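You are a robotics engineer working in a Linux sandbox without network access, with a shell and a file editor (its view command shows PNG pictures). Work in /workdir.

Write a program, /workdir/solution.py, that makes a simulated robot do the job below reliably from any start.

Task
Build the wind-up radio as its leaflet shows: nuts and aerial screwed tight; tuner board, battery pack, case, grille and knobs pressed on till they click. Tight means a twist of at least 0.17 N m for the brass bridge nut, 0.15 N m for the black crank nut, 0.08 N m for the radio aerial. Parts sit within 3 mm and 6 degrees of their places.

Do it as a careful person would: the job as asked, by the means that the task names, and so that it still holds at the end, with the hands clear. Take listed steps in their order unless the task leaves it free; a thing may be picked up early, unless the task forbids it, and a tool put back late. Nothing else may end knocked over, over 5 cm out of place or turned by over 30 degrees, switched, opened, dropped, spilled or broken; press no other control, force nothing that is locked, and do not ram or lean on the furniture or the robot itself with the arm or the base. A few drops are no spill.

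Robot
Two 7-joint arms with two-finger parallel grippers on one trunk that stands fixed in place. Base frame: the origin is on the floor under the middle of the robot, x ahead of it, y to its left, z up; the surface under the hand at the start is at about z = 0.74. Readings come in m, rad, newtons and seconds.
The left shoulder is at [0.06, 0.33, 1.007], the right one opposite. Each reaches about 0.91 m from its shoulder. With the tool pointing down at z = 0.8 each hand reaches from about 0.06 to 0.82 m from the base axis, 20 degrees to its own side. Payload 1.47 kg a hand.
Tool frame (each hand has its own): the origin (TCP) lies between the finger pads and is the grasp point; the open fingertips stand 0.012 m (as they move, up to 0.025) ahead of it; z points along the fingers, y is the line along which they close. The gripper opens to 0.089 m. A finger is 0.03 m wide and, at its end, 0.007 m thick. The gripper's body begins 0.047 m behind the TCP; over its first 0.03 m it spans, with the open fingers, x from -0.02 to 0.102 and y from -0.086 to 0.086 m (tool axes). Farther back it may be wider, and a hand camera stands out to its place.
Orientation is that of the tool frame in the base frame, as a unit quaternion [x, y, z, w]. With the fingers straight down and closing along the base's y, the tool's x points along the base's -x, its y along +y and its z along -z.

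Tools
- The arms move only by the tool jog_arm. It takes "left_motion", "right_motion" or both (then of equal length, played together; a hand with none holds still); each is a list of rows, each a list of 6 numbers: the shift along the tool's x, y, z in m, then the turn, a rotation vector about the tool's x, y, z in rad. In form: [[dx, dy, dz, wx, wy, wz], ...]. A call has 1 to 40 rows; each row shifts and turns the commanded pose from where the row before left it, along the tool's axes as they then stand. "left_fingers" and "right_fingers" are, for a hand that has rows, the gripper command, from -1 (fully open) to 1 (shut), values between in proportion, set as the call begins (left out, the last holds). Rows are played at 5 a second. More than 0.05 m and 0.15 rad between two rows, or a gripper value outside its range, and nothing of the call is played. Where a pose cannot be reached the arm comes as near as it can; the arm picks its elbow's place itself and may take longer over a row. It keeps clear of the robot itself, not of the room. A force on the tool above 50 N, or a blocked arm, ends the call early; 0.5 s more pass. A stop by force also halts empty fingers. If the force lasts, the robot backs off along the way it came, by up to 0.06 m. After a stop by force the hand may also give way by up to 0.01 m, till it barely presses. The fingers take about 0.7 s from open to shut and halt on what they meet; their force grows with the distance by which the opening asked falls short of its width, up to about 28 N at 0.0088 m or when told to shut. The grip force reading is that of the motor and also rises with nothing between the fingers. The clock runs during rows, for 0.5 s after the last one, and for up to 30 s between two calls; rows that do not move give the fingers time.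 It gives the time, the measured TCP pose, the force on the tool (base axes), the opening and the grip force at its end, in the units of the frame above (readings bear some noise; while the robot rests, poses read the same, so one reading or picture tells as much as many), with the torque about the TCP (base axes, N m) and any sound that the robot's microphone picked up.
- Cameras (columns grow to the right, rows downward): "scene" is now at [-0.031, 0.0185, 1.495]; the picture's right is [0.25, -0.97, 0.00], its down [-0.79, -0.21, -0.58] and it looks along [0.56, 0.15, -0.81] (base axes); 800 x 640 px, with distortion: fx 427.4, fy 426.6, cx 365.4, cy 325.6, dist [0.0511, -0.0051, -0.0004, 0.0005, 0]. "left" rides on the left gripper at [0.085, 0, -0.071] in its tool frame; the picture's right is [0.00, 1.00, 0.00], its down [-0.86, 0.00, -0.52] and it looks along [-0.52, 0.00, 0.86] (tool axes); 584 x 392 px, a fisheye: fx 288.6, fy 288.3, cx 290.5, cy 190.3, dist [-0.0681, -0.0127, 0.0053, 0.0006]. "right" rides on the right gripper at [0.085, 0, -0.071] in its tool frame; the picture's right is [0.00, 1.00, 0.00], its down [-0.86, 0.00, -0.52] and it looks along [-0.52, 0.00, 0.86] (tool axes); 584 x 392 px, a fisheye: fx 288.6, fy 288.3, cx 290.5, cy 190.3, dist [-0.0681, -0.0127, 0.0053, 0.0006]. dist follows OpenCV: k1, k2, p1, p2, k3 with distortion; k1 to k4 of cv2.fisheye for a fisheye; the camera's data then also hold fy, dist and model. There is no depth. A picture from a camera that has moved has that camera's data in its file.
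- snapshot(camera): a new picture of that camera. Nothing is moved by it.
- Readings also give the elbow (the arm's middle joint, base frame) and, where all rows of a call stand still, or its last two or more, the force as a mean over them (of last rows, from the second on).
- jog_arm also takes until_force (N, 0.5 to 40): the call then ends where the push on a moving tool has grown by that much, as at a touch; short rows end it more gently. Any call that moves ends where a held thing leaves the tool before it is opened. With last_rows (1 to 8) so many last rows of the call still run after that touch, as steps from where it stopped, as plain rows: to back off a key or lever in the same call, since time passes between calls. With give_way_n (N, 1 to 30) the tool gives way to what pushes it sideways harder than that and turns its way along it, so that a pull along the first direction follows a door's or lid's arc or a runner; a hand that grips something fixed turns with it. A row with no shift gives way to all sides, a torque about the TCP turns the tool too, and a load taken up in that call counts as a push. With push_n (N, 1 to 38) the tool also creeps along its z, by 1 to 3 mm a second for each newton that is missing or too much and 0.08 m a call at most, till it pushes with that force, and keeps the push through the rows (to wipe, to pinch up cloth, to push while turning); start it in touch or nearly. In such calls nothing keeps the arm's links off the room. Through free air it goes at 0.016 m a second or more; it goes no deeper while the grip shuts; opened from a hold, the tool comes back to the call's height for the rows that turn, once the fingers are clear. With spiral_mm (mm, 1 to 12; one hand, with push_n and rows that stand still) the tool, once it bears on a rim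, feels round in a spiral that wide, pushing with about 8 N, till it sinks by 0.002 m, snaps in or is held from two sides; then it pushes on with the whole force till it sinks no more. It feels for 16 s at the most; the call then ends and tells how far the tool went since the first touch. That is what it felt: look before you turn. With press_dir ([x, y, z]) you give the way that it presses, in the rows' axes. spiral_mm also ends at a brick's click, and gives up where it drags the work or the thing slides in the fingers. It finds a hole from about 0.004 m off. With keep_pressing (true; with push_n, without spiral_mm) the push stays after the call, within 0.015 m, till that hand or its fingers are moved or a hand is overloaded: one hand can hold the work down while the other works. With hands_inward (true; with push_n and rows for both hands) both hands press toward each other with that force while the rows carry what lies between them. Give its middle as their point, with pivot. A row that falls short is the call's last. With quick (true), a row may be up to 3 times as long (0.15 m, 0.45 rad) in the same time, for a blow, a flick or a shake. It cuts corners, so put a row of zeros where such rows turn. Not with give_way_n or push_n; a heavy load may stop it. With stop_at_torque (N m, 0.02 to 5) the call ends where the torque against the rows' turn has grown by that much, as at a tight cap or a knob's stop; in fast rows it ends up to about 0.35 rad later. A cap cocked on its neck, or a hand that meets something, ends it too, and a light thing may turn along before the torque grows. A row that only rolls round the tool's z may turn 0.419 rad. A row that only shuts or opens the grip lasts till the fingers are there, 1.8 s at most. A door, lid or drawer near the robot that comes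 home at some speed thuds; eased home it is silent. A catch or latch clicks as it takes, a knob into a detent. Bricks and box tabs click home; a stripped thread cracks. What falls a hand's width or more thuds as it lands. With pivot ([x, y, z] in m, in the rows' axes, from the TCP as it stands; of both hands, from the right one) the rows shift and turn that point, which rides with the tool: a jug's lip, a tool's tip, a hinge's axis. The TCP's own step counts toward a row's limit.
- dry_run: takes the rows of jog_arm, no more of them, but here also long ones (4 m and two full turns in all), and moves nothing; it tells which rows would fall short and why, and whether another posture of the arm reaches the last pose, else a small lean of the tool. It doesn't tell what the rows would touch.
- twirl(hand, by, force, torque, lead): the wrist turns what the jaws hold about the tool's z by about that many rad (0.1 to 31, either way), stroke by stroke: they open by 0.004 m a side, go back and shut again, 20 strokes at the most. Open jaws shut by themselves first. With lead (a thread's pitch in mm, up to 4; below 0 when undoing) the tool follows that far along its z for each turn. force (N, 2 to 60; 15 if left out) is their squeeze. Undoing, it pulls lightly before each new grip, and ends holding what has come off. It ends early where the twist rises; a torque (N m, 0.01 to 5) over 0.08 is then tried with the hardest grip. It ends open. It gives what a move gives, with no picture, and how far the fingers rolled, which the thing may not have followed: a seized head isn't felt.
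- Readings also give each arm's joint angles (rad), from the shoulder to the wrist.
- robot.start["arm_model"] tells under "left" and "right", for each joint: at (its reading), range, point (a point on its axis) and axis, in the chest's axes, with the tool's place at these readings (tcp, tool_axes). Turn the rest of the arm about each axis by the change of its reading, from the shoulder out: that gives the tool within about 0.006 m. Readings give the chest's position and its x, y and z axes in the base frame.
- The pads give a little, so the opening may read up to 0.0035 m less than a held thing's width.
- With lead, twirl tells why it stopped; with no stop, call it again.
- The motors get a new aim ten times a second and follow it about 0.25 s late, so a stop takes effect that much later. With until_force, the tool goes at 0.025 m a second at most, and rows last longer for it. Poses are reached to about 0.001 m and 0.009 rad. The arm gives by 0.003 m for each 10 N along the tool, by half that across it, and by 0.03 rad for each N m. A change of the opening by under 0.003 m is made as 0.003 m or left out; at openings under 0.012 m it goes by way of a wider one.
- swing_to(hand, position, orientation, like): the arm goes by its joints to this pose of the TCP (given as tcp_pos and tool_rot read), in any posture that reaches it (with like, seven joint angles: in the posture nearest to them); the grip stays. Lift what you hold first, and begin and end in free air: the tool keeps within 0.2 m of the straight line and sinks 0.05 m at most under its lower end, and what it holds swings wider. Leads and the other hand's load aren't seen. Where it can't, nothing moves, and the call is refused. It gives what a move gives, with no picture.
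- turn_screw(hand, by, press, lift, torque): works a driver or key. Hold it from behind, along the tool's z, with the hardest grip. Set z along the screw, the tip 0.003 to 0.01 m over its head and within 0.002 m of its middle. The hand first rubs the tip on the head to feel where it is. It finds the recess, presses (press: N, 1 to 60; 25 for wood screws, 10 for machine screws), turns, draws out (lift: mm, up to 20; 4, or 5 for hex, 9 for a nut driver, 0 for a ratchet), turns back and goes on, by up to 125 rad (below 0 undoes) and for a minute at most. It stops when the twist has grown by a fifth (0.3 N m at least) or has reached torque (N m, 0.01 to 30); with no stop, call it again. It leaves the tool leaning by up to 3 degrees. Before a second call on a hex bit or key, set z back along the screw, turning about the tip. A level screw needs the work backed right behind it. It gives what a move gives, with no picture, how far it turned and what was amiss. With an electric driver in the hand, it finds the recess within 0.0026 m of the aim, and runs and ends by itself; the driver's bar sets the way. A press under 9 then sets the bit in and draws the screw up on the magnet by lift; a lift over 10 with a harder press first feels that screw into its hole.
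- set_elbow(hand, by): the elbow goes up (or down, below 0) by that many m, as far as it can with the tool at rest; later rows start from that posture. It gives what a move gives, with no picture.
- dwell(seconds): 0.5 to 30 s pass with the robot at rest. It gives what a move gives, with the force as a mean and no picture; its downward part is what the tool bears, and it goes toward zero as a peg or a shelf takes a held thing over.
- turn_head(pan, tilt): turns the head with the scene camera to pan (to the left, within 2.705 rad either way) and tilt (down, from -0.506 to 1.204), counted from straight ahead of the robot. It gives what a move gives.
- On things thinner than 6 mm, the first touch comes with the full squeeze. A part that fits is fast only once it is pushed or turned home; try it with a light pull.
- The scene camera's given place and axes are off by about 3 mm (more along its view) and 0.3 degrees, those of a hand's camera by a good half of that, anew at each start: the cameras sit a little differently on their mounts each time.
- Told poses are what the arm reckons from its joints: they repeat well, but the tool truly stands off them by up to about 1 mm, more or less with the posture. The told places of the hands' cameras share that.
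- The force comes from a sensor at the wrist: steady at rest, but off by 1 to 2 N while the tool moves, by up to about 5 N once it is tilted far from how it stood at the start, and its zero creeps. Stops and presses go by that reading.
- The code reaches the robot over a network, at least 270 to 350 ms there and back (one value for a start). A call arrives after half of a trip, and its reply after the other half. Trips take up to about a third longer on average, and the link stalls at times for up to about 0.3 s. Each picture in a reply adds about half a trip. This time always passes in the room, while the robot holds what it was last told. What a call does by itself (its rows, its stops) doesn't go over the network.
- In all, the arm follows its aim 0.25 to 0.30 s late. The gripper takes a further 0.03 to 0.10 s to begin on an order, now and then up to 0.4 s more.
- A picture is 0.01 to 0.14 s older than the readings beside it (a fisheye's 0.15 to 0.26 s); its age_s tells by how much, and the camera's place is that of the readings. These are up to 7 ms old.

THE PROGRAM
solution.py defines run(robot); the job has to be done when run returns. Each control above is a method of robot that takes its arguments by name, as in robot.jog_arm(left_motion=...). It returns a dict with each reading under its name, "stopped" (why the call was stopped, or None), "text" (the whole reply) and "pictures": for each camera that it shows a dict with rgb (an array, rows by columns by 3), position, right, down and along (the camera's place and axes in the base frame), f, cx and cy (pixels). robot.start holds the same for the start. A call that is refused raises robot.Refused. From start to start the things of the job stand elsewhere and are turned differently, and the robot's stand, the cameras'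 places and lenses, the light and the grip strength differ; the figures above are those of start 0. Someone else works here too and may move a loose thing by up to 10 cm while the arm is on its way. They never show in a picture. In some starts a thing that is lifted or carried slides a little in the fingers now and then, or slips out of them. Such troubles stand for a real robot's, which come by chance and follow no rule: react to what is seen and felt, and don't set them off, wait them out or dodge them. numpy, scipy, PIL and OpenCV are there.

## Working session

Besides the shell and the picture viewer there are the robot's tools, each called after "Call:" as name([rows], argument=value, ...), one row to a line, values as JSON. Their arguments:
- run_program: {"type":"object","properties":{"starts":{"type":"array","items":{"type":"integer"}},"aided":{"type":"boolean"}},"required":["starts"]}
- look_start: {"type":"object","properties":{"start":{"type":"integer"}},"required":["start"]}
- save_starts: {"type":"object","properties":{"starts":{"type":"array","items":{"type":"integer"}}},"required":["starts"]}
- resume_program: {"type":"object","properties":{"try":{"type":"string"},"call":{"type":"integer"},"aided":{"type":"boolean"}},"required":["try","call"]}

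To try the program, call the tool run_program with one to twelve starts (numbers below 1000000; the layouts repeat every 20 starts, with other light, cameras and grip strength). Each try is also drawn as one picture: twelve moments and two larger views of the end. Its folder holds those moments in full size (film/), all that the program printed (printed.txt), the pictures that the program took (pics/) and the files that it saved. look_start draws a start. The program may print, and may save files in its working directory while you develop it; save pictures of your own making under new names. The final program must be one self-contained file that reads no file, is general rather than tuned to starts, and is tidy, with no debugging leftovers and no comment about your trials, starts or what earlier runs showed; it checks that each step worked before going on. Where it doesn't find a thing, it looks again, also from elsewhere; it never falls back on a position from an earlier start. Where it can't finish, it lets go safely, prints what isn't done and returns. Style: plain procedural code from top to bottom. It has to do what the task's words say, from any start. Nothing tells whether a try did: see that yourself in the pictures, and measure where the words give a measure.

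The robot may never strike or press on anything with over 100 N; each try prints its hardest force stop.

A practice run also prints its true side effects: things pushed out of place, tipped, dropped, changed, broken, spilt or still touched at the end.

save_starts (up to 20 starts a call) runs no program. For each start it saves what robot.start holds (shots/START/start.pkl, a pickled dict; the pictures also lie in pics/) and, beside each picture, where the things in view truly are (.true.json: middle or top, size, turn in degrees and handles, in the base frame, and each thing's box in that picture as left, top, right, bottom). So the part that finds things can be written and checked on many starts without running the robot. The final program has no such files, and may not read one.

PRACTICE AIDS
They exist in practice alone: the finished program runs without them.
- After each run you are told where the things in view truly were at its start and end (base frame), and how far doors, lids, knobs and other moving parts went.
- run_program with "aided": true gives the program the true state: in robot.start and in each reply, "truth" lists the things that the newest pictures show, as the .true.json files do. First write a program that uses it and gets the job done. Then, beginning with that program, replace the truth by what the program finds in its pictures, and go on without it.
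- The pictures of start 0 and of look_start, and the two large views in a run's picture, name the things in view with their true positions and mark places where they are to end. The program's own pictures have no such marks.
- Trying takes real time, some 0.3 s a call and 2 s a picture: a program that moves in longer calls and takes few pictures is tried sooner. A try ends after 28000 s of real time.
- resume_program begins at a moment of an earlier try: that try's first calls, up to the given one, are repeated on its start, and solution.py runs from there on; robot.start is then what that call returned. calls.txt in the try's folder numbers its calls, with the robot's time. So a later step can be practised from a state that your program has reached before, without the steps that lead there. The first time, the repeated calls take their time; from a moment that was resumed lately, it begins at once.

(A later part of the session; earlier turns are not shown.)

View /workdir/runs/039_start251/film.png

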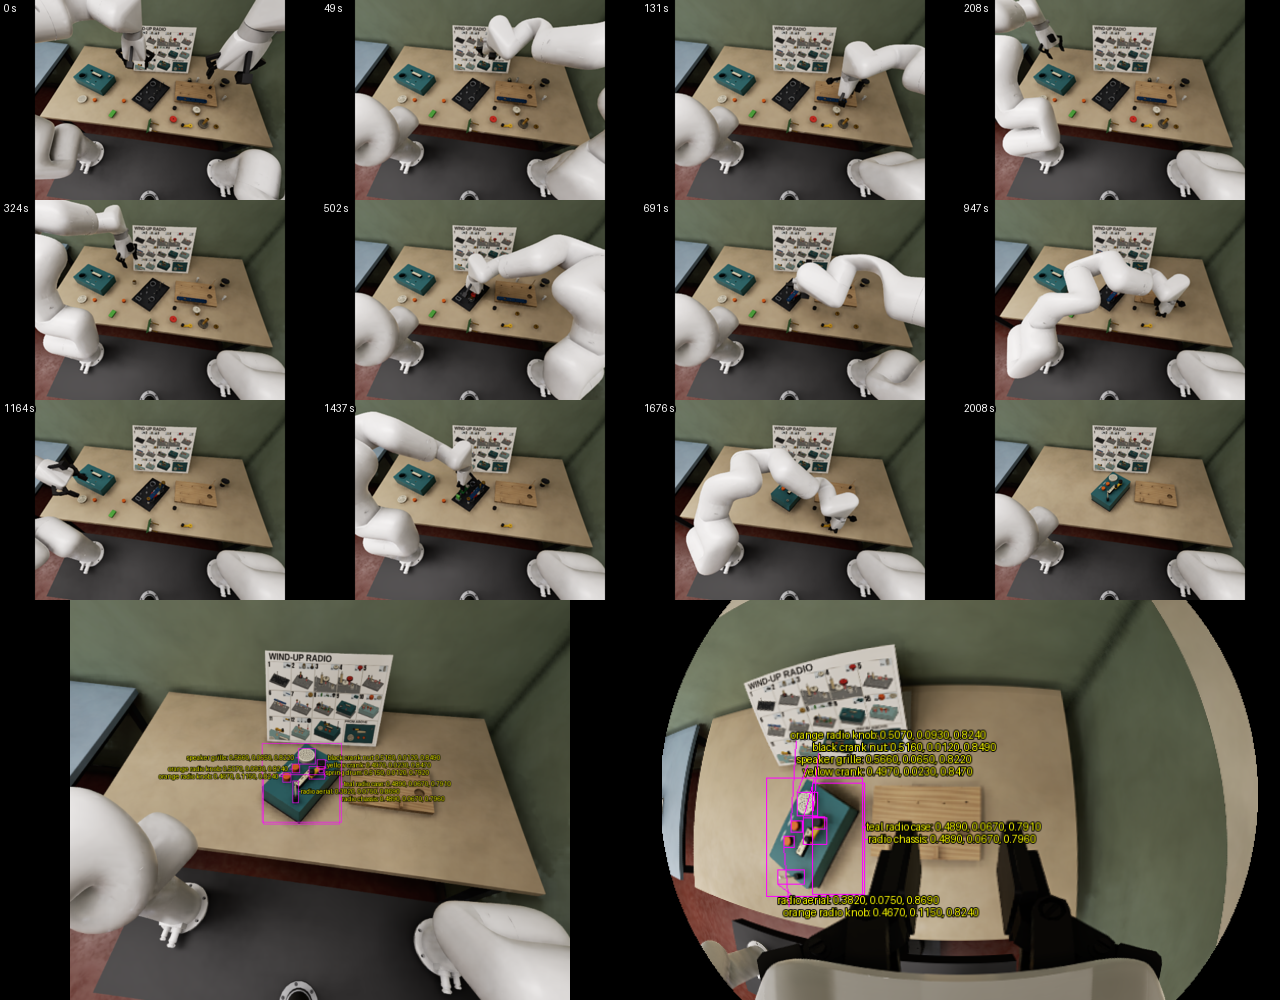

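```bash
cd /workdir/runs/039_start251; ls; ls pics | wc -l; head -5 calls.txt | cut -c1-200; cat printed.txt; cd ..; for d in 039_*; do echo $d $(grep -c swing_to $d/calls.txt) $(grep -ci refus $d/calls.txt); done; cat /workdir/w/src/a_models.py
```

```text
calls.txt
film
film.png
pics
printed.txt
solution.py
274
1 3.8 s swing_to
2 7.5 s swing_to
3 8.9 s dwell
4 9.2 s snapshot
5 12.6 s swing_to
The radio is built.
039_start240 73 0
039_start241 76 0
039_start242 66 0
039_start243 53 0
039_start244 64 0
039_start245 79 0
039_start246 64 0
039_start247 80 0
039_start248 73 0
039_start249 73 0
039_start250 79 0
039_start251 121 0
"""Builds the wind-up radio of the leaflet.

Every part is known as a few simple solids. The hand cameras find the parts by colour and fit the solids to their
edges. A part that lies badly is laid down afresh until it can be taken the way it goes in; it is then set over its
place by sight, put in by feel, and looked at again before the next one is begun.
"""
import functools
import itertools
import re
from types import SimpleNamespace

import cv2
import numpy as np
from scipy.ndimage import maximum_filter1d
from scipy.spatial.transform import Rotation

MM = 0.001
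TABLE = 0.74
UP = np.array([0.0, 0.0, 1.0])

# ---------------------------------------------------------------------------------------------------- the things

# How each stuff looks beside the table top, from lit to shaded, all in hundredths: a shade's share, its brightness,
# redness and blueness (see shades), and how much its brightness and its hue vary.
COLOURS = {
    "table": [(70, 12, 0, 0, 5, 1), (17, 1, 1, -1, 7, 2), (9, -14, 3, -3, 10, 2),
              (4, -38, 4, -6, 14, 2), (1, -77, 6, -14, 18, 3)],
    "room": [(10, -40, 25, 6, 14, 6), (15, -41, -17, -1, 15, 3), (22, -70, 45, -4, 15, 5),
             (15, -71, -5, 13, 31, 3), (12, -129, 11, -6, 38, 17), (26, -199, 2, -1, 6, 4)],
    "wood": [(33, 12, 6, -10, 8, 2), (53, -3, 9, -13, 9, 2), (14, -51, 14, -21, 21, 4)],
    "paper": [(38, 40, -10, 19, 10, 2), (41, -14, -13, 10, 29, 8), (21, -81, -48, 14, 12, 7)],
    "teal": [(27, -26, -41, 17, 16, 6), (34, -42, -62, 20, 11, 4), (39, -106, -44, 2, 21, 8)],
    "blue": [(21, 17, -58, 48, 14, 6), (63, -71, -68, 63, 29, 5), (15, -99, -48, 51, 25, 8)],
    "red": [(18, -16, 59, 8, 11, 7), (19, -40, 83, 3, 11, 6), (33, -56, 104, -5, 9, 5),
            (31, -117, 109, -12, 29, 12)],
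    "orange": [(28, -11, 35, -25, 7, 5), (23, -26, 46, -40, 8, 6), (20, -45, 56, -57, 14, 8),
               (29, -116, 69, -56, 21, 11)],
    "yellow": [(22, 5, 4, -49, 8, 4), (33, -4, 7, -65, 9, 5), (23, -11, 8, -87, 8, 6),
               (22, -72, 20, -89, 37, 13)],
    "lime": [(17, 3, -38, -24, 8, 7), (31, -17, -51, -44, 9, 6), (32, -33, -66, -64, 8, 6),
             (20, -102, -48, -73, 32, 14)],
    "green": [(21, -65, -35, -22, 18, 10), (21, -91, -60, -41, 12, 7), (18, -130, -27, -37, 33, 11),
              (40, -136, -62, -54, 14, 8)],
    "white": [(14, 37, -9, 16, 9, 2), (59, 20, -5, 10, 10, 2), (14, -20, -2, 3, 16, 3),
              (13, -68, 5, -13, 22, 5)],
    "cream": [(25, 46, -10, 16, 8, 2), (35, 32, -8, 12, 9, 2), (20, 6, -4, 3, 9, 2), (20, -15, -4, 2, 19, 4)],
    "brass": [(9, 34, -5, -18, 12, 8), (17, -6, 6, -41, 27, 7), (23, -48, 16, -59, 26, 5),
              (26, -81, 22, -76, 23, 6), (25, -89, 28, -94, 14, 6), (6, -160, 28, -35, 25, 14)],
    "steel": [(17, 20, -9, 15, 29, 4), (24, -39, 4, -12, 17, 4), (26, -42, -2, 1, 37, 4),
              (11, -82, 5, -20, 33, 7), (22, -160, -3, 5, 24, 5)],
    "grey": [(42, -22, -9, 18, 35, 3), (28, -70, -6, 10, 37, 4), (30, -98, -1, -4, 46, 6)],
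    "black": [(39, -100, -4, 13, 25, 3), (25, -134, -2, 5, 22, 4), (19, -167, 9, -13, 22, 7),
              (18, -184, -6, 1, 12, 7)],
    "slate": [(78, -88, -7, 15, 22, 2), (15, -126, -4, 9, 22, 3), (7, -151, 3, -3, 33, 5)],
    "hole": [(18, -54, 11, -15, 45, 6), (53, -92, -6, 13, 33, 3), (30, -162, -4, 1, 38, 7)],
}
STUFFS = list(COLOURS)


def disc(stuff, radius, z0, z1, x=0, y=0, top_radius=None):
    """An upright cylinder or cone, given in mm."""
    return [0, x * MM, y * MM, z0 * MM, z1 * MM, radius * MM, (top_radius or radius) * MM, STUFFS.index(stuff)]


def block(stuff, length, width, z0, z1, x=0, y=0):
    """A box, given in mm."""
    return [1, x * MM, y * MM, z0 * MM, z1 * MM, length * MM / 2, width * MM / 2, STUFFS.index(stuff)]


def bore(radius, z0, z1, x=0, y=0):
    """A hole, as a plug that just shows on the faces at z0 and z1."""
    return disc("hole", radius, z0 - 0.05, z1 + 0.05, x, y)


# Each in its own frame: the origin under its middle, z up as it sits in the radio.
SHAPES = {kind: np.array(solids, np.float32) for kind, solids in {
    "chassis": [block("slate", 241, 153, 0, 11.7),
                block("slate", 230.5, 3, 11.7, 18.5, y=69.6), block("slate", 230.5, 3, 11.7, 18.5, y=-69.6),
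                block("slate", 3, 136.2, 11.7, 18.5, x=113.7), block("slate", 3, 136.2, 11.7, 18.5, x=-113.7),
                disc("steel", 2.6, 11.7, 64.5, -92, 35), disc("steel", 2.6, 11.7, 111, -50, 35),
                disc("steel", 2.6, 11.7, 54.5, -15, 35), disc("steel", 2.6, 11.7, 54.5, 15, 35),
                disc("steel", 2.6, 11.7, 64.5, 74, 35),
                disc("grey", 17.4, 11.7, 21.5, 41.2, 35), bore(14.4, 11.7, 21.5, 41.2, 35),
                disc("grey", 19.9, 11.7, 21.5, -68, -35), bore(16.4, 11.7, 21.5, -68, -35),
                disc("grey", 5.3, 11.7, 23.7, -14, -46), disc("grey", 2.5, 23.7, 32.5, -14, -46),
                disc("grey", 5.3, 11.7, 23.7, 20, -23), disc("grey", 2.5, 23.7, 32.5, 20, -23),
                disc("grey", 5.3, 11.7, 23.7, 54, -46), disc("grey", 2.5, 23.7, 32.5, 54, -46),
                block("grey", 22, 36, 11.7, 27.7, 94, -35), block("hole", 15.4, 29.4, 12, 27.75, 94, -35)],
    "case": [block("teal", 238, 150, 0, 62.7), block("black", 76, 20, 62.7, 78, 16, 16.5),
             block("paper", 71, 17, 77, 78.05, 16, 16.5),
             disc("teal", 25, 62.7, 69, -68, -35), bore(21.7, 62, 69, -68, -35), bore(8.9, 62, 62.7, -50, 35),
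             bore(4.6, 62, 62.7, -3, -31), bore(4.6, 62, 62.7, 43, -31),
             disc("steel", 8, 62.7, 74, 98, 45), bore(4.8, 65, 74, 98, 45)],
    "rack": [block("wood", 270, 180, 0, 14.3), bore(16.8, 5, 14.3, 95, -18),
             disc("wood", 2.5, 14.3, 27.5, -100, -22), disc("wood", 2.5, 14.3, 27.5, -45, -22),
             disc("wood", 2.5, 14.3, 27.5, -95, 48), disc("wood", 2.5, 14.3, 27.5, -20, 48),
             disc("wood", 2.5, 14.3, 27.5, 45, 48),
             block("wood", 10, 28, 14.3, 26, -90, -72), block("wood", 10, 28, 14.3, 26, 30, -72)],
    "leaflet": [block("paper", 424, 320, 0, 3)],
    "bridge": [block("blue", 190, 26, 0, 6), bore(3.2, 0, 6, -83), bore(8.5, 0, 6, -41), bore(3.2, 0, 6, -6),
               bore(3.2, 0, 6, 24), bore(3.2, 0, 6, 83)],
    "tuner": [block("green", 83.4, 37.6, 0, 2.9), bore(3.3, 0, 2.9, -34, -11), bore(3.3, 0, 2.9, 0, 12),
              bore(3.3, 0, 2.9, 34, -11), block("white", 19.6, 21, 2.9, 19.6, -23, 4), disc("steel", 8.4, 2.9, 17.6, 23, 4),
              disc("brass", 2.7, 19.6, 61.3, -23, 4), disc("brass", 2.7, 17.6, 61.3, 23, 4),
              block("black", 17, 7.2, 2.9, 4.5, 0, -9)],
    "battery": [block("lime", 13.6, 27.6, 0.3, 49.5), disc("steel", 2.7, 49, 49.8, y=-7), disc("steel", 2.7, 49, 49.8, y=7)],
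    "red gear": [disc("red", 6.8, 0, 14.5), disc("red", 8.2, 14.5, 24), disc("red", 18.8, 24, 32.7), bore(3.1, 0, 32.7)],
    "knob": [disc("orange", 12.4, 0, 14.2), disc("orange", 12.4, 14.2, 15.8, top_radius=11), bore(3.5, 0, 10)],
    "grille": [disc("white", 28.8, 0, 11.2), disc("white", 28.8, 11.2, 12.8, top_radius=28), bore(25.3, 0, 10)],
    "drum": [disc("grey", 25.9, 0, 12), disc("brass", 7.7, 12, 80), bore(3, 0, 80)],
    "speaker": [disc("black", 16, 0, 20), disc("steel", 12.8, 20, 41.7, top_radius=26.7), disc("steel", 27.7, 41.7, 48.3),
                disc("black", 24.5, 47, 48.35)],
    "crank": [disc("yellow", 12, 0, 8.3), bore(3.2, 0, 8.3), block("yellow", 45.5, 13.4, 0, 8.4, x=32.8),
              disc("black", 7.8, 8.4, 26.6, x=48.2), disc("black", 7.8, 26.6, 29.6, x=48.2, top_radius=5)],
    "cream gear": [disc("cream", 8.7, 0, 15), disc("cream", 21.3, 15, 24), disc("cream", 6.3, 24, 34.2),
                   bore(3.2, 0, 34.2)],
    "aerial": [disc("brass", 2.8, 0, 10), disc("black", 7.7, 10, 31), disc("steel", 2.7, 31, 84), disc("steel", 2, 84, 101),
               disc("steel", 2.8, 101, 105.5)],
    "dynamo": [disc("black", 12, 0, 2.6, top_radius=13.6), disc("steel", 13.6, 2.6, 21.7), disc("brass", 7.2, 21.7, 32.2)],
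    "spacer": [disc("white", 7.9, 0, 34.6), bore(3.4, 0, 34.6)],
    "brass nut": [disc("brass", 6.9, 0, 3), disc("brass", 11.6, 3, 14.2), bore(4.2, 0, 3), bore(3.1, 4, 14.2)],
    "black nut": [disc("black", 12.1, 0, 15), disc("black", 12.1, 15, 16.3, top_radius=10.9), bore(3, 0, 10)],
}.items()}
```

Call:
run_program(starts=[252,253,254,255,256,257,258,259,260,261,262,263])

```text
start 252: the program ran to its end; ended at 1620 s after 908 calls; force stops 0; side effects: none; picture: runs/040_start252/film.png
truly, at the start (base frame, m): radio chassis middle [0.623, 0.204, 0.796], turned 55.0 degrees; spring drum middle [0.514, -0.313, 0.787], turned 126.0 degrees; cream gear middle [0.362, -0.168, 0.757], turned 114.0 degrees; red gear middle [0.766, -0.251, 0.757], turned -170.0 degrees; small dynamo middle [0.386, -0.098, 0.756], turned 12.0 degrees; white spacer middle [0.447, -0.069, 0.757], turned 144.0 degrees; white spacer middle [0.718, -0.197, 0.757], turned -73.0 degrees; blue gear bridge middle [0.542, -0.126, 0.769], turned -90.0 degrees; small loudspeaker middle [0.655, -0.339, 0.764], turned 86.0 degrees; yellow crank middle [0.446, 0.128, 0.755], turned -123.0 degrees; brass bridge nut middle [0.725, 0.028, 0.747], turned 125.0 degrees; brass bridge nut middle [0.486, -0.222, 0.747], turned -9.0 degrees; tuner board middle [0.431, 0.265, 0.749], turned 110.0 degrees; green battery pack middle [0.406, 0.021, 0.747], turned 24.0 degrees; teal radio case middle [0.718, 0.556, 0.779], turned 50.0 degrees; speaker grille middle [0.412, 0.47, 0.747], turned -139.0 degrees
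truly, at the end (base frame, m): radio chassis middle [0.623, 0.205, 0.796], turned 55.0 degrees; spring drum middle [0.566, 0.184, 0.792], turned -49.0 degrees; yellow crank middle [0.579, 0.202, 0.847], turned 53.0 degrees; teal radio case middle [0.623, 0.205, 0.791], turned 55.0 degrees; speaker grille middle [0.613, 0.129, 0.822], turned -134.0 degrees; black crank nut middle [0.566, 0.184, 0.849], turned 118.0 degrees; radio aerial middle [0.642, 0.311, 0.869], turned -111.0 degrees; orange radio knob middle [0.673, 0.222, 0.824], turned 132.0 degrees; orange radio knob middle [0.647, 0.185, 0.824], turned 169.0 degrees
brass nut: the brass nut isn't where it was
The radio is built.

start 253: the program ran to its end; ended at 1582 s after 848 calls; force stops 0; side effects: none; picture: runs/040_start253/film.png
truly, at the start (base frame, m): radio chassis middle [0.576, 0.117, 0.796], turned -58.0 degrees; spring drum middle [0.357, -0.249, 0.78], turned -43.0 degrees; cream gear middle [0.511, -0.391, 0.757], turned -105.0 degrees; red gear middle [0.59, -0.088, 0.77], turned -173.0 degrees; small dynamo middle [0.456, -0.325, 0.756], turned 28.0 degrees; white spacer middle [0.343, -0.155, 0.757], turned -40.0 degrees; white spacer middle [0.585, -0.235, 0.771], turned -83.0 degrees; blue gear bridge middle [0.492, -0.176, 0.769], turned -90.0 degrees; small loudspeaker middle [0.547, -0.3, 0.768], turned -90.0 degrees; yellow crank middle [0.384, -0.103, 0.755], turned 151.0 degrees; brass bridge nut middle [0.391, 0.044, 0.747], turned 167.0 degrees; brass bridge nut middle [0.64, -0.405, 0.747], turned -169.0 degrees; tuner board middle [0.288, 0.125, 0.745], turned -79.0 degrees; green battery pack middle [0.404, 0.23, 0.747], turned 67.0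 degrees; teal radio case middle [0.592, 0.411, 0.779], turned 178.0 degrees; speaker grille middle [0.385, 0.565, 0.747], turned -157.0 degrees
truly, at the end (base frame, m): radio chassis middle [0.575, 0.116, 0.796], turned -58.0 degrees; spring drum middle [0.578, 0.177, 0.792], turned -82.0 degrees; yellow crank middle [0.589, 0.158, 0.847], turned -61.0 degrees; teal radio case middle [0.575, 0.116, 0.791], turned -58.0 degrees; speaker grille middle [0.509, 0.156, 0.822], turned -162.0 degrees; black crank nut middle [0.578, 0.177, 0.849], turned -84.0 degrees; radio aerial middle [0.664, 0.056, 0.869], turned -72.0 degrees; orange radio knob middle [0.571, 0.063, 0.824], turned -8.0 degrees; orange radio knob middle [0.547, 0.102, 0.824], turned 68.0 degrees
The radio is built.

start 254: the program ran to its end; ended at 1713 s after 958 calls; force stops 0; side effects: none; picture: runs/040_start254/film.png
truly, at the start (base frame, m): radio chassis middle [0.518, 0.129, 0.796], turned -89.0 degrees; spring drum middle [0.699, -0.126, 0.78], turned 38.0 degrees; cream gear middle [0.489, -0.308, 0.757], turned 161.0 degrees; red gear middle [0.422, -0.198, 0.757], turned -116.0 degrees; small dynamo middle [0.365, -0.135, 0.756], turned -154.0 degrees; white spacer middle [0.658, 0.035, 0.757], turned -118.0 degrees; white spacer middle [0.373, -0.088, 0.757], turned 143.0 degrees; blue gear bridge middle [0.489, -0.118, 0.769], turned -89.0 degrees; small loudspeaker middle [0.359, -0.287, 0.764], turned 110.0 degrees; yellow crank middle [0.545, 0.308, 0.755], turned -11.0 degrees; brass bridge nut middle [0.331, 0.001, 0.747], turned 177.0 degrees; brass bridge nut middle [0.338, -0.166, 0.747], turned 64.0 degrees; tuner board middle [0.371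, 0.243, 0.749], turned 43.0 degrees; green battery pack middle [0.347, 0.057, 0.747], turned 142.0 degrees; teal radio case middle [0.542, 0.495, 0.779], turned 65.0 degrees; speaker grille middle [0.373, 0.397, 0.747], turned -79.0 degrees
truly, at the end (base frame, m): radio chassis middle [0.518, 0.128, 0.796], turned -90.0 degrees; spring drum middle [0.553, 0.178, 0.792], turned 45.0 degrees; yellow crank middle [0.553, 0.156, 0.847], turned -92.0 degrees; teal radio case middle [0.518, 0.128, 0.791], turned -90.0 degrees; speaker grille middle [0.483, 0.196, 0.822], turned -57.0 degrees; black crank nut middle [0.553, 0.178, 0.849], turned -131.0 degrees; radio aerial middle [0.563, 0.03, 0.869], turned -103.0 degrees; orange radio knob middle [0.487, 0.085, 0.824], turned -88.0 degrees; orange radio knob middle [0.487, 0.131, 0.824], turned 1.0 degrees
brass nut: the brass nut slipped out of the fingers
brass nut: the brass nut slipped out of the fingers
black nut: the black nut slipped out of the fingers
The radio is built.

start 255: the program ran to its end; ended at 1784 s after 984 calls; force stops 0; side effects: none; picture: runs/040_start255/film.png
truly, at the start (base frame, m): radio chassis middle [0.517, 0.141, 0.796], turned -91.0 degrees; spring drum middle [0.663, -0.316, 0.78], turned -126.0 degrees; cream gear middle [0.367, -0.145, 0.756], turned 53.0 degrees; red gear middle [0.369, -0.056, 0.757], turned 92.0 degrees; small dynamo middle [0.639, 0.074, 0.756], turned 103.0 degrees; white spacer middle [0.445, -0.053, 0.757], turned -123.0 degrees; white spacer middle [0.689, 0.065, 0.757], turned -177.0 degrees; blue gear bridge middle [0.492, -0.126, 0.769], turned -90.0 degrees; small loudspeaker middle [0.532, -0.328, 0.764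], turned 22.0 degrees; yellow crank middle [0.384, -0.228, 0.755], turned -137.0 degrees; brass bridge nut middle [0.737, -0.071, 0.747], turned 114.0 degrees; brass bridge nut middle [0.652, 0.017, 0.747], turned 35.0 degrees; tuner board middle [0.354, 0.164, 0.749], turned 2.0 degrees; green battery pack middle [0.385, 0.004, 0.747], turned -154.0 degrees; teal radio case middle [0.584, 0.474, 0.779], turned -99.0 degrees; speaker grille middle [0.378, 0.421, 0.747], turned 137.0 degrees
truly, at the end (base frame, m): radio chassis middle [0.517, 0.142, 0.796], turned -91.0 degrees; spring drum middle [0.553, 0.191, 0.792], turned -92.0 degrees; yellow crank middle [0.552, 0.169, 0.847], turned -92.0 degrees; teal radio case middle [0.517, 0.142, 0.791], turned -91.0 degrees; speaker grille middle [0.483, 0.21, 0.822], turned 136.0 degrees; black crank nut middle [0.553, 0.191, 0.849], turned 156.0 degrees; radio aerial middle [0.56, 0.043, 0.869], turned -91.0 degrees; orange radio knob middle [0.485, 0.099, 0.824], turned -159.0 degrees; orange radio knob middle [0.486, 0.145, 0.824], turned -110.0 degrees
dynamo: the dynamo isn't where it was
cream gear: the cream gear isn't where it was
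bridge: the bridge slipped out of the fingers
The radio is built.

start 256: the program ran to its end; ended at 1748 s after 969 calls; force stops 0; side effects: none; picture: runs/040_start256/film.png
truly, at the start (base frame, m): radio chassis middle [0.581, 0.272, 0.796], turned 104.0 degrees; spring drum middle [0.336, 0.032, 0.78], turned 5.0 degrees; cream gear middle [0.543, -0.126, 0.771], turned 14.0 degrees; red gear middle [0.505, 0.109, 0.756], turned 94.0 degrees; small dynamo middle [0.676, 0.08, 0.756], turned -73.0 degrees; white spacer middle [0.393, -0.126, 0.757], turned 123.0 degrees; white spacer middle [0.552, -0.251, 0.757], turned 37.0 degrees; blue gear bridge middle [0.492, -0.026, 0.769], turned -90.0 degrees; small loudspeaker middle [0.812, -0.085, 0.764], turned 34.0 degrees; yellow crank middle [0.347, 0.116, 0.755], turned -139.0 degrees; brass bridge nut middle [0.434, 0.321, 0.747], turned 111.0 degrees; brass bridge nut middle [0.439, -0.077, 0.747], turned 60.0 degrees; tuner board middle [0.405, 0.221, 0.749], turned 119.0 degrees; green battery pack middle [0.424, 0.103, 0.747], turned -112.0 degrees; teal radio case middle [0.581, 0.556, 0.779], turned -86.0 degrees; speaker grille middle [0.406, 0.437, 0.747], turned 124.0 degrees
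truly, at the end (base frame, m): radio chassis middle [0.58, 0.273, 0.796], turned 103.0 degrees; spring drum middle [0.558, 0.216, 0.792], turned 7.0 degrees; yellow crank middle [0.552, 0.238, 0.847], turned 103.0 degrees; teal radio case middle [0.58, 0.273, 0.791], turned 103.0 degrees; speaker grille middle [0.63, 0.215, 0.822], turned 125.0 degrees; black crank nut middle [0.558, 0.216, 0.849], turned -135.0 degrees; radio aerial middle [0.514, 0.358, 0.869], turned -84.0 degrees; orange radio knob middle [0.6, 0.322, 0.824], turned -11.0 degrees; orange radio knob middle [0.611, 0.277, 0.824], turned -95.0 degrees
spacer: the spacer isn't where it was
The radio is built.

start 257: the program ran to its end; ended at 1777 s after 959 calls; force stops 0; side effects: none; picture: runs/040_start257/film.png
truly, at the start (base frame, m): radio chassis middle [0.603, 0.138, 0.796], turned -45.0 degrees; spring drum middle [0.676, -0.094, 0.794], turned 31.0 degrees; cream gear middle [0.747, -0.17, 0.757], turned -178.0 degrees; red gear middle [0.679, -0.33, 0.757], turned 129.0 degrees; small dynamo middle [0.649, -0.174, 0.77], turned -7.0 degrees; white spacer middle [0.392, -0.118, 0.757], turned -131.0 degrees; white spacer middle [0.376, 0.008, 0.757], turned 127.0 degrees; blue gear bridge middle [0.542, -0.126, 0.769], turned -90.0 degrees; small loudspeaker middle [0.418, -0.226, 0.764], turned 168.0 degrees; yellow crank middle [0.416, -0.064, 0.755], turned 154.0 degrees; brass bridge nut middle [0.405, 0.081, 0.747], turned -178.0 degrees; brass bridge nut middle [0.432, -0.005, 0.747], turned -9.0 degrees; tuner board middle [0.505, 0.359, 0.749], turned 67.0 degrees; green battery pack middle [0.413, 0.246, 0.747], turned -147.0 degrees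; teal radio case middle [0.716, 0.487, 0.779], turned 84.0 degrees; speaker grille middle [0.474, 0.471, 0.747], turned -28.0 degrees
truly, at the end (base frame, m): radio chassis middle [0.604, 0.138, 0.796], turned -46.0 degrees; spring drum middle [0.594, 0.198, 0.792], turned 32.0 degrees; yellow crank middle [0.609, 0.182, 0.847], turned -47.0 degrees; teal radio case middle [0.604, 0.138, 0.791], turned -46.0 degrees; speaker grille middle [0.531, 0.162, 0.822], turned 16.0 degrees; black crank nut middle [0.594, 0.198, 0.849], turned -43.0 degrees; radio aerial middle [0.704, 0.099, 0.869], turned -75.0 degrees; orange radio knob middle [0.579, 0.118, 0.824], turned -146.0 degrees; orange radio knob middle [0.612, 0.086, 0.824], turned 88.0 degrees
red gear: the red gear slipped out of the fingers
black nut: the black nut slipped out of the fingers
The radio is built.

start 258: the program ran to its end; ended at 1699 s after 963 calls; force stops 0; side effects: none; picture: runs/040_start258/film.png
truly, at the start (base frame, m): radio chassis middle [0.52, 0.05, 0.796], turned -90.0 degrees; spring drum middle [0.684, -0.25, 0.787], turned 34.0 degrees; cream gear middle [0.641, -0.031, 0.757], turned 124.0 degrees; red gear middle [0.396, -0.045, 0.757], turned -147.0 degrees; small dynamo middle [0.325, -0.167, 0.756], turned -100.0 degrees; white spacer middle [0.697, -0.346, 0.757], turned 11.0 degrees; white spacer middle [0.599, -0.378, 0.757], turned 125.0 degrees; blue gear bridge middle [0.5, -0.199, 0.769], turned -92.0 degrees; small loudspeaker middle [0.418, -0.284, 0.764], turned 6.0 degrees; yellow crank middle [0.377, 0.198, 0.755], turned -143.0 degrees; brass bridge nut middle [0.302, -0.182, 0.747], turned -58.0 degrees; brass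 bridge nut middle [0.412, -0.187, 0.747], turned 68.0 degrees; tuner board middle [0.53, 0.277, 0.749], turned 72.0 degrees; green battery pack middle [0.348, 0.078, 0.747], turned -42.0 degrees; teal radio case middle [0.724, 0.338, 0.779], turned -171.0 degrees; speaker grille middle [0.513, 0.508, 0.747], turned -81.0 degrees
truly, at the end (base frame, m): radio chassis middle [0.518, 0.049, 0.796], turned -91.0 degrees; spring drum middle [0.553, 0.099, 0.792], turned 34.0 degrees; yellow crank middle [0.553, 0.077, 0.847], turned -92.0 degrees; teal radio case middle [0.518, 0.049, 0.791], turned -90.0 degrees; speaker grille middle [0.483, 0.117, 0.822], turned -76.0 degrees; black crank nut middle [0.553, 0.099, 0.849], turned -49.0 degrees; radio aerial middle [0.562, -0.049, 0.869], turned -88.0 degrees; orange radio knob middle [0.487, 0.006, 0.824], turned -53.0 degrees; orange radio knob middle [0.487, 0.052, 0.824], turned -140.0 degrees
drum: the drum slipped out of the fingers
brass nut: the brass nut slipped out of the fingers
battery: the battery slipped out of the fingers
The radio is built.

start 259: the program ran to its end; ended at 1503 s after 817 calls; force stops 0; side effects: none; picture: runs/040_start259/film.png
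truly, at the start (base frame, m): radio chassis middle [0.57, 0.15, 0.796], turned -90.0 degrees; spring drum middle [0.695, 0.175, 0.78], turned -154.0 degrees; cream gear middle [0.676, -0.322, 0.757], turned 179.0 degrees; red gear middle [0.458, -0.112, 0.757], turned 124.0 degrees; small dynamo middle [0.638, -0.177, 0.77], turned 150.0 degrees; white spacer middle [0.713, 0.093, 0.757], turned 18.0 degrees; white spacer middle [0.46, 0.146, 0.757], turned -10.0 degrees; blue gear bridge middle [0.542, -0.126, 0.769], turned -90.0 degrees; small loudspeaker middle [0.374, -0.152, 0.764], turned -39.0 degrees; yellow crank middle [0.424, -0.037, 0.755], turned 155.0 degrees; brass bridge nut middle [0.775, -0.106, 0.747], turned -42.0 degrees; brass bridge nut middle [0.449, 0.021, 0.747], turned -71.0 degrees; tuner board middle [0.402, 0.265, 0.749], turned 104.0 degrees; green battery pack middle [0.528, 0.424, 0.747], turned 62.0 degrees; teal radio case middle [0.686, 0.476, 0.779], turned -79.0 degrees; speaker grille middle [0.407, 0.479, 0.747], turned -103.0 degrees
truly, at the end (base frame, m): radio chassis middle [0.568, 0.151, 0.796], turned -90.0 degrees; spring drum middle [0.603, 0.201, 0.792], turned -164.0 degrees; yellow crank middle [0.603, 0.179, 0.847], turned -91.0 degrees; teal radio case middle [0.568, 0.151, 0.791], turned -90.0 degrees; speaker grille middle [0.533, 0.219, 0.822], turned -114.0 degrees; black crank nut middle [0.603, 0.201, 0.849], turned -21.0 degrees; radio aerial middle [0.614, 0.054, 0.869], turned -89.0 degrees; orange radio knob middle [0.537, 0.154, 0.824], turned -158.0 degrees; orange radio knob middle [0.537, 0.108, 0.824], turned -30.0 degrees
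The radio is built.

start 260: the program ran to its end; ended at 2197 s after 1156 calls; force stops 0; side effects: none; picture: runs/040_start260/film.png
truly, at the start (base frame, m): radio chassis middle [0.462, 0.219, 0.796], turned -180.0 degrees; spring drum middle [0.7, -0.037, 0.78], turned 18.0 degrees; cream gear middle [0.571, -0.083, 0.771], turned -51.0 degrees; red gear middle [0.354, 0.005, 0.757], turned -114.0 degrees; small dynamo middle [0.509, -0.235, 0.754], turned -30.0 degrees; white spacer middle [0.343, 0.087, 0.757], turned -56.0 degrees; white spacer middle [0.313, 0.223, 0.757], turned 104.0 degrees; blue gear bridge middle [0.492, -0.026, 0.769], turned -90.0 degrees; small loudspeaker middle [0.585, -0.257, 0.764], turned 93.0 degrees; yellow crank middle [0.299, 0.294, 0.755], turned 99.0 degrees; brass bridge nut middle [0.326, 0.098, 0.747], turned -147.0 degrees; brass bridge nut middle [0.635, 0.171, 0.747], turned -55.0 degrees; tuner board middle [0.626, 0.379, 0.749], turned -77.0 degrees; green battery pack middle [0.4, 0.518, 0.747], turned -66.0 degrees; teal radio case middle [0.621, 0.628, 0.779], turned 51.0 degrees; speaker grille middle [0.298, 0.52, 0.747], turned -63.0 degrees
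truly, at the end (base frame, m): radio chassis middle [0.46, 0.215, 0.796], turned -178.0 degrees; spring drum middle [0.511, 0.182, 0.792], turned 18.0 degrees; yellow crank middle [0.49, 0.182, 0.847], turned -179.0 degrees; teal radio case middle [0.46, 0.215, 0.791], turned -178.0 degrees; speaker grille middle [0.527, 0.253, 0.822], turned -21.0 degrees; black crank nut middle [0.512, 0.182, 0.849], turned -170.0 degrees; radio aerial middle [0.364, 0.166, 0.869], turned -102.0 degrees; orange radio knob middle [0.462, 0.246, 0.824], turned 144.0 degrees; orange radio knob middle [0.416, 0.244, 0.824], turned -25.0 degrees
spacer: the spacer slipped out of the fingers
spacer: the spacer didn't go onto its place
The radio is built.

start 261: the program ran to its end; ended at 1593 s after 861 calls; force stops 0; side effects: none; picture: runs/040_start261/film.png
truly, at the start (base frame, m): radio chassis middle [0.52, 0.05, 0.796], turned -90.0 degrees; spring drum middle [0.684, -0.384, 0.78], turned -126.0 degrees; cream gear middle [0.65, 0.015, 0.757], turned -48.0 degrees; red gear middle [0.658, -0.204, 0.753], turned -84.0 degrees; small dynamo middle [0.67, -0.089, 0.756], turned -49.0 degrees; white spacer middle [0.569, -0.183, 0.771], turned -22.0 degrees; white spacer middle [0.493, -0.387, 0.771], turned 156.0 degrees; blue gear bridge middle [0.481, -0.267, 0.769], turned -86.0 degrees; small loudspeaker middle [0.358, -0.326, 0.764], turned 5.0 degrees; yellow crank middle [0.386, -0.001, 0.755], turned -100.0 degrees; brass bridge nut middle [0.338, -0.242, 0.747], turned 74.0 degrees; brass bridge nut middle [0.454, -0.111, 0.747], turned 24.0 degrees; tuner board middle [0.38, 0.174, 0.749], turned -116.0 degrees; green battery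 pack middle [0.301, 0.175, 0.747], turned 83.0 degrees; teal radio case middle [0.465, 0.309, 0.779], turned 1.0 degrees; speaker grille middle [0.407, 0.462, 0.747], turned 133.0 degrees
truly, at the end (base frame, m): radio chassis middle [0.519, 0.052, 0.796], turned -90.0 degrees; spring drum middle [0.554, 0.101, 0.792], turned -102.0 degrees; yellow crank middle [0.554, 0.079, 0.847], turned -92.0 degrees; teal radio case middle [0.519, 0.052, 0.791], turned -90.0 degrees; speaker grille middle [0.484, 0.12, 0.822], turned 131.0 degrees; black crank nut middle [0.554, 0.101, 0.849], turned 155.0 degrees; radio aerial middle [0.564, -0.047, 0.869], turned -57.0 degrees; orange radio knob middle [0.488, 0.009, 0.824], turned -44.0 degrees; orange radio knob middle [0.488, 0.055, 0.824], turned 83.0 degrees
The radio is built.

start 262: the program ran to its end; ended at 1679 s after 922 calls; force stops 0; side effects: none; picture: runs/040_start262/film.png
truly, at the start (base frame, m): radio chassis middle [0.52, 0.2, 0.796], turned -90.0 degrees; spring drum middle [0.386, -0.054, 0.78], turned -104.0 degrees; cream gear middle [0.614, -0.134, 0.771], turned 2.0 degrees; red gear middle [0.439, 0.031, 0.757], turned 160.0 degrees; small dynamo middle [0.675, -0.279, 0.754], turned 178.0 degrees; white spacer middle [0.321, 0.164, 0.757], turned 49.0 degrees; white spacer middle [0.403, 0.125, 0.757], turned -122.0 degrees; blue gear bridge middle [0.533, -0.084, 0.769], turned -88.0 degrees; small loudspeaker middle [0.413, -0.19, 0.764], turned 21.0 degrees; yellow crank middle [0.377, 0.027, 0.755], turned 93.0 degrees; brass bridge nut middle [0.322, 0.038, 0.747], turned -15.0 degrees; brass bridge nut middle [0.668, 0.12, 0.747], turned -127.0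 degrees; tuner board middle [0.379, 0.316, 0.749], turned 44.0 degrees; green battery pack middle [0.669, 0.246, 0.747], turned 7.0 degrees; teal radio case middle [0.573, 0.52, 0.779], turned -91.0 degrees; speaker grille middle [0.394, 0.59, 0.747], turned -169.0 degrees
truly, at the end (base frame, m): radio chassis middle [0.517, 0.2, 0.796], turned -91.0 degrees; spring drum middle [0.553, 0.249, 0.792], turned -92.0 degrees; yellow crank middle [0.552, 0.227, 0.847], turned -93.0 degrees; teal radio case middle [0.517, 0.2, 0.791], turned -92.0 degrees; speaker grille middle [0.484, 0.269, 0.822], turned -143.0 degrees; black crank nut middle [0.553, 0.249, 0.849], turned -77.0 degrees; radio aerial middle [0.559, 0.101, 0.869], turned -84.0 degrees; orange radio knob middle [0.485, 0.157, 0.824], turned -39.0 degrees; orange radio knob middle [0.486, 0.203, 0.824], turned -178.0 degrees
spacer: the spacer isn't where it was
The radio is built.

start 263: the program ran to its end; ended at 1550 s after 838 calls; force stops 0; side effects: none; picture: runs/040_start263/film.png
truly, at the start (base frame, m): radio chassis middle [0.65, 0.162, 0.796], turned 88.0 degrees; spring drum middle [0.591, -0.329, 0.78], turned -39.0 degrees; cream gear middle [0.445, -0.127, 0.757], turned -83.0 degrees; red gear middle [0.726, -0.009, 0.757], turned 161.0 degrees; small dynamo middle [0.734, -0.104, 0.756], turned 167.0 degrees; white spacer middle [0.404, 0.07, 0.757], turned 10.0 degrees; white spacer middle [0.418, -0.051, 0.757], turned 35.0 degrees; blue gear bridge middle [0.534, -0.125, 0.769], turned -91.0 degrees; small loudspeaker middle [0.414, -0.209, 0.764], turned 149.0 degrees; yellow crank middle [0.456, 0.017, 0.755], turned 81.0 degrees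; brass bridge nut middle [0.386, -0.007, 0.747], turned 9.0 degrees; brass bridge nut middle [0.521, 0.042, 0.747], turned -55.0 degrees; tuner board middle [0.481, 0.24, 0.749], turned 6.0 degrees; green battery pack middle [0.501, 0.104, 0.747], turned 28.0 degrees; teal radio case middle [0.621, 0.474, 0.779], turned -170.0 degrees; speaker grille middle [0.433, 0.534, 0.747], turned 127.0 degrees
truly, at the end (base frame, m): radio chassis middle [0.65, 0.162, 0.796], turned 87.0 degrees; spring drum middle [0.612, 0.114, 0.792], turned -18.0 degrees; yellow crank middle [0.614, 0.136, 0.847], turned 85.0 degrees; teal radio case middle [0.65, 0.162, 0.791], turned 87.0 degrees; speaker grille middle [0.682, 0.092, 0.822], turned 117.0 degrees; black crank nut middle [0.613, 0.113, 0.849], turned 102.0 degrees; radio aerial middle [0.61, 0.262, 0.869], turned -158.0 degrees; orange radio knob middle [0.683, 0.203, 0.824], turned -42.0 degrees; orange radio knob middle [0.681, 0.157, 0.824], turned 84.0 degrees
dynamo: the dynamo isn't where it was
The radio is built.
```

```bash
cd /workdir/w; ls ../runs/040_start260/pics | head -4; cat > t82.py <<'E'
import glob,sys,numpy as np,cv2
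from PIL import Image,ImageDraw
tiles=[]
for d in sorted(glob.glob(f'/workdir/runs/{sys.argv[1]}_start*')):
    fs=sorted([f for f in glob.glob(d+'/pics/*') if f.endswith(('.png','.jpg'))],key=lambda f:int(f.split('/')[-1].split('_')[0]))
    best=None
    for f in fs[::-1]:
        im=cv2.imread(f); hsv=cv2.cvtColor(im,cv2.COLOR_BGR2HSV)
        blue=((hsv[...,0]>100)&(hsv[...,0]<125)&(hsv[...,1]>130)&(hsv[...,2]>40)).sum()
        teal=((hsv[...,0]>80)&(hsv[...,0]<98)&(hsv[...,1]>110)&(hsv[...,2]>40)).sum()
        if blue>900 and teal<3000: best=f; break
    im=Image.open(best).convert('RGB').crop((70,0,514,330)); ImageDraw.Draw(im).text((3,3),d[-3:]+' '+best.split('/')[-1],fill=(255,255,0)); tiles.append(im)
W=Image.new('RGB',(444*4,330*3))
for i,t in enumerate(tiles): W.paste(t,(i%4*444,i//4*330))
W.point(lambda v:int(255*(v/255)**.75)).save(f'inside_{sys.argv[1]}.png')
E
python3 t82.py 040; python3 t82.py 039
```

```text
000_left.json
000_left.png
000_right.json
000_right.png
```

View /workdir/w/inside_040.png

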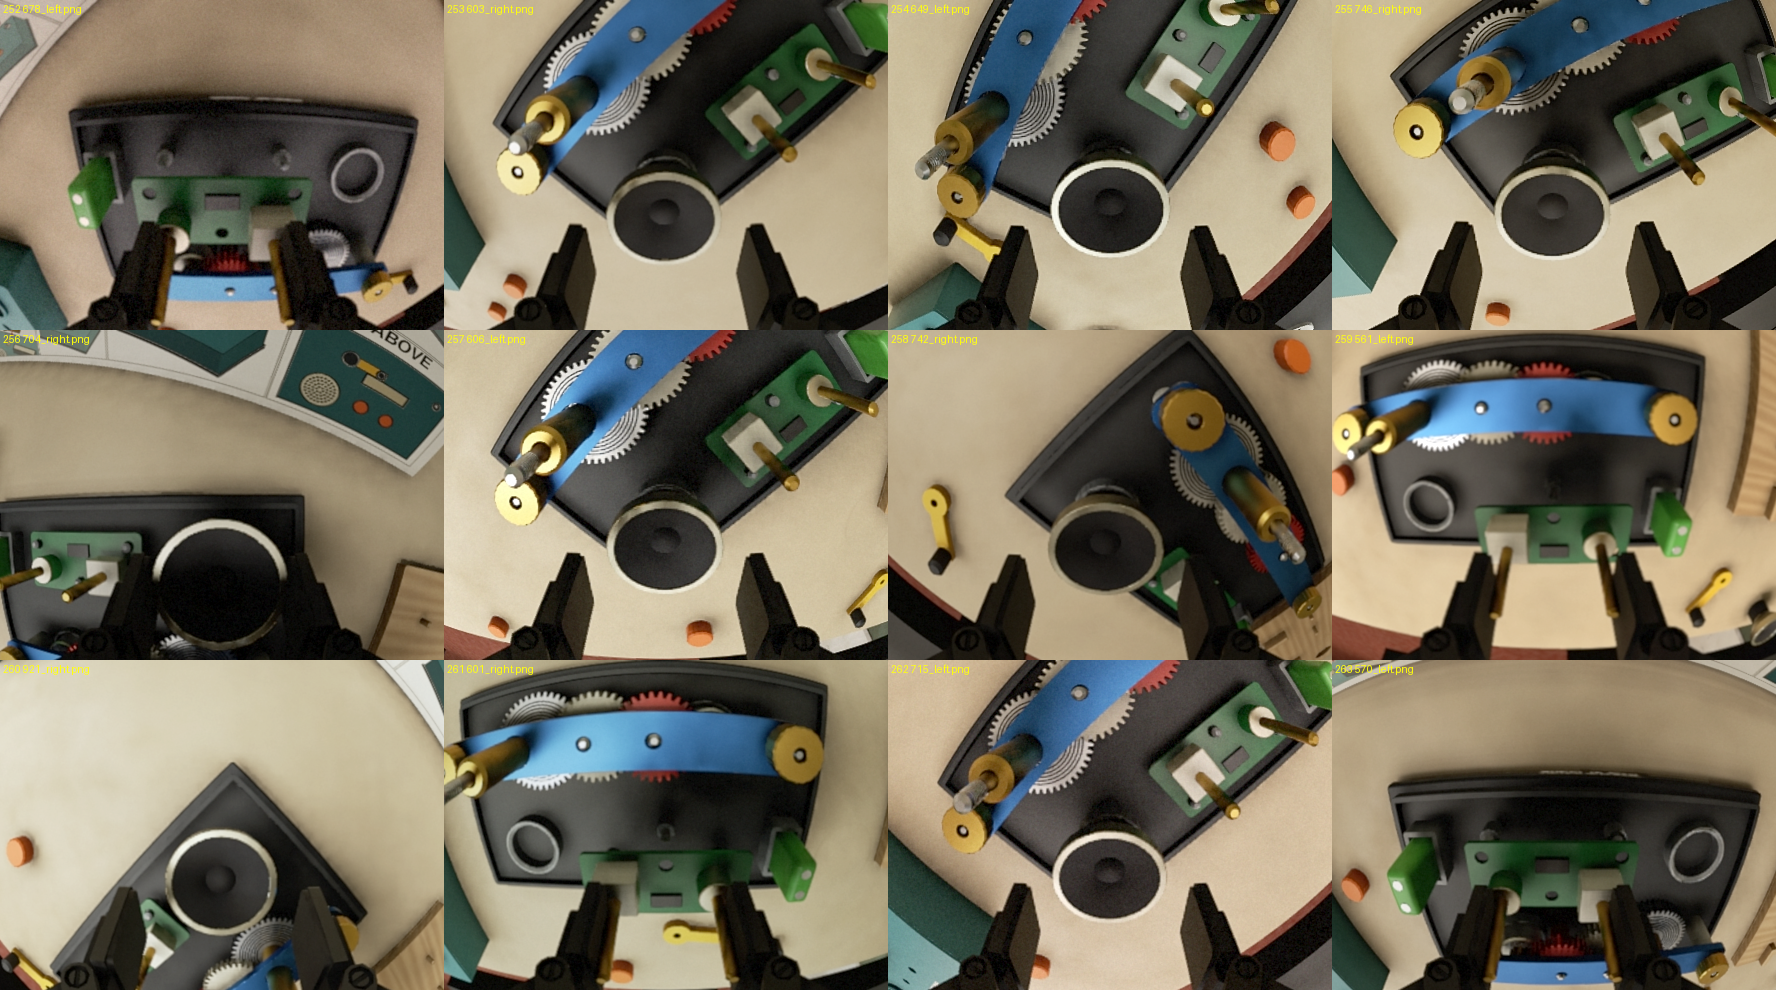

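```bash
cd /workdir/w; cat > t83.py <<'E'
import glob,sys,numpy as np
from PIL import Image,ImageDraw
d,a,b,n=sys.argv[1],*map(int,sys.argv[2:5])
num=lambda f:int(f.split('/')[-1].split('_')[0])
fs=sorted([f for f in glob.glob(f'/workdir/runs/{d}/pics/*.png') if a<=num(f)<=b],key=num)[::n][:48]
W=Image.new('RGB',(240*8,161*((len(fs)+7)//8)))
for i,f in enumerate(fs):
    im=Image.open(f).convert('RGB').resize((240,161)); ImageDraw.Draw(im).text((3,3),f.split('/')[-1][:-4],fill=(255,255,0)); W.paste(im,(i%8*240,i//8*161))
W.point(lambda v:int(255*(v/255)**.75)).save('a.png')
E
python3 t83.py 040_start260 190 560 2
```

```text
(no output)
```

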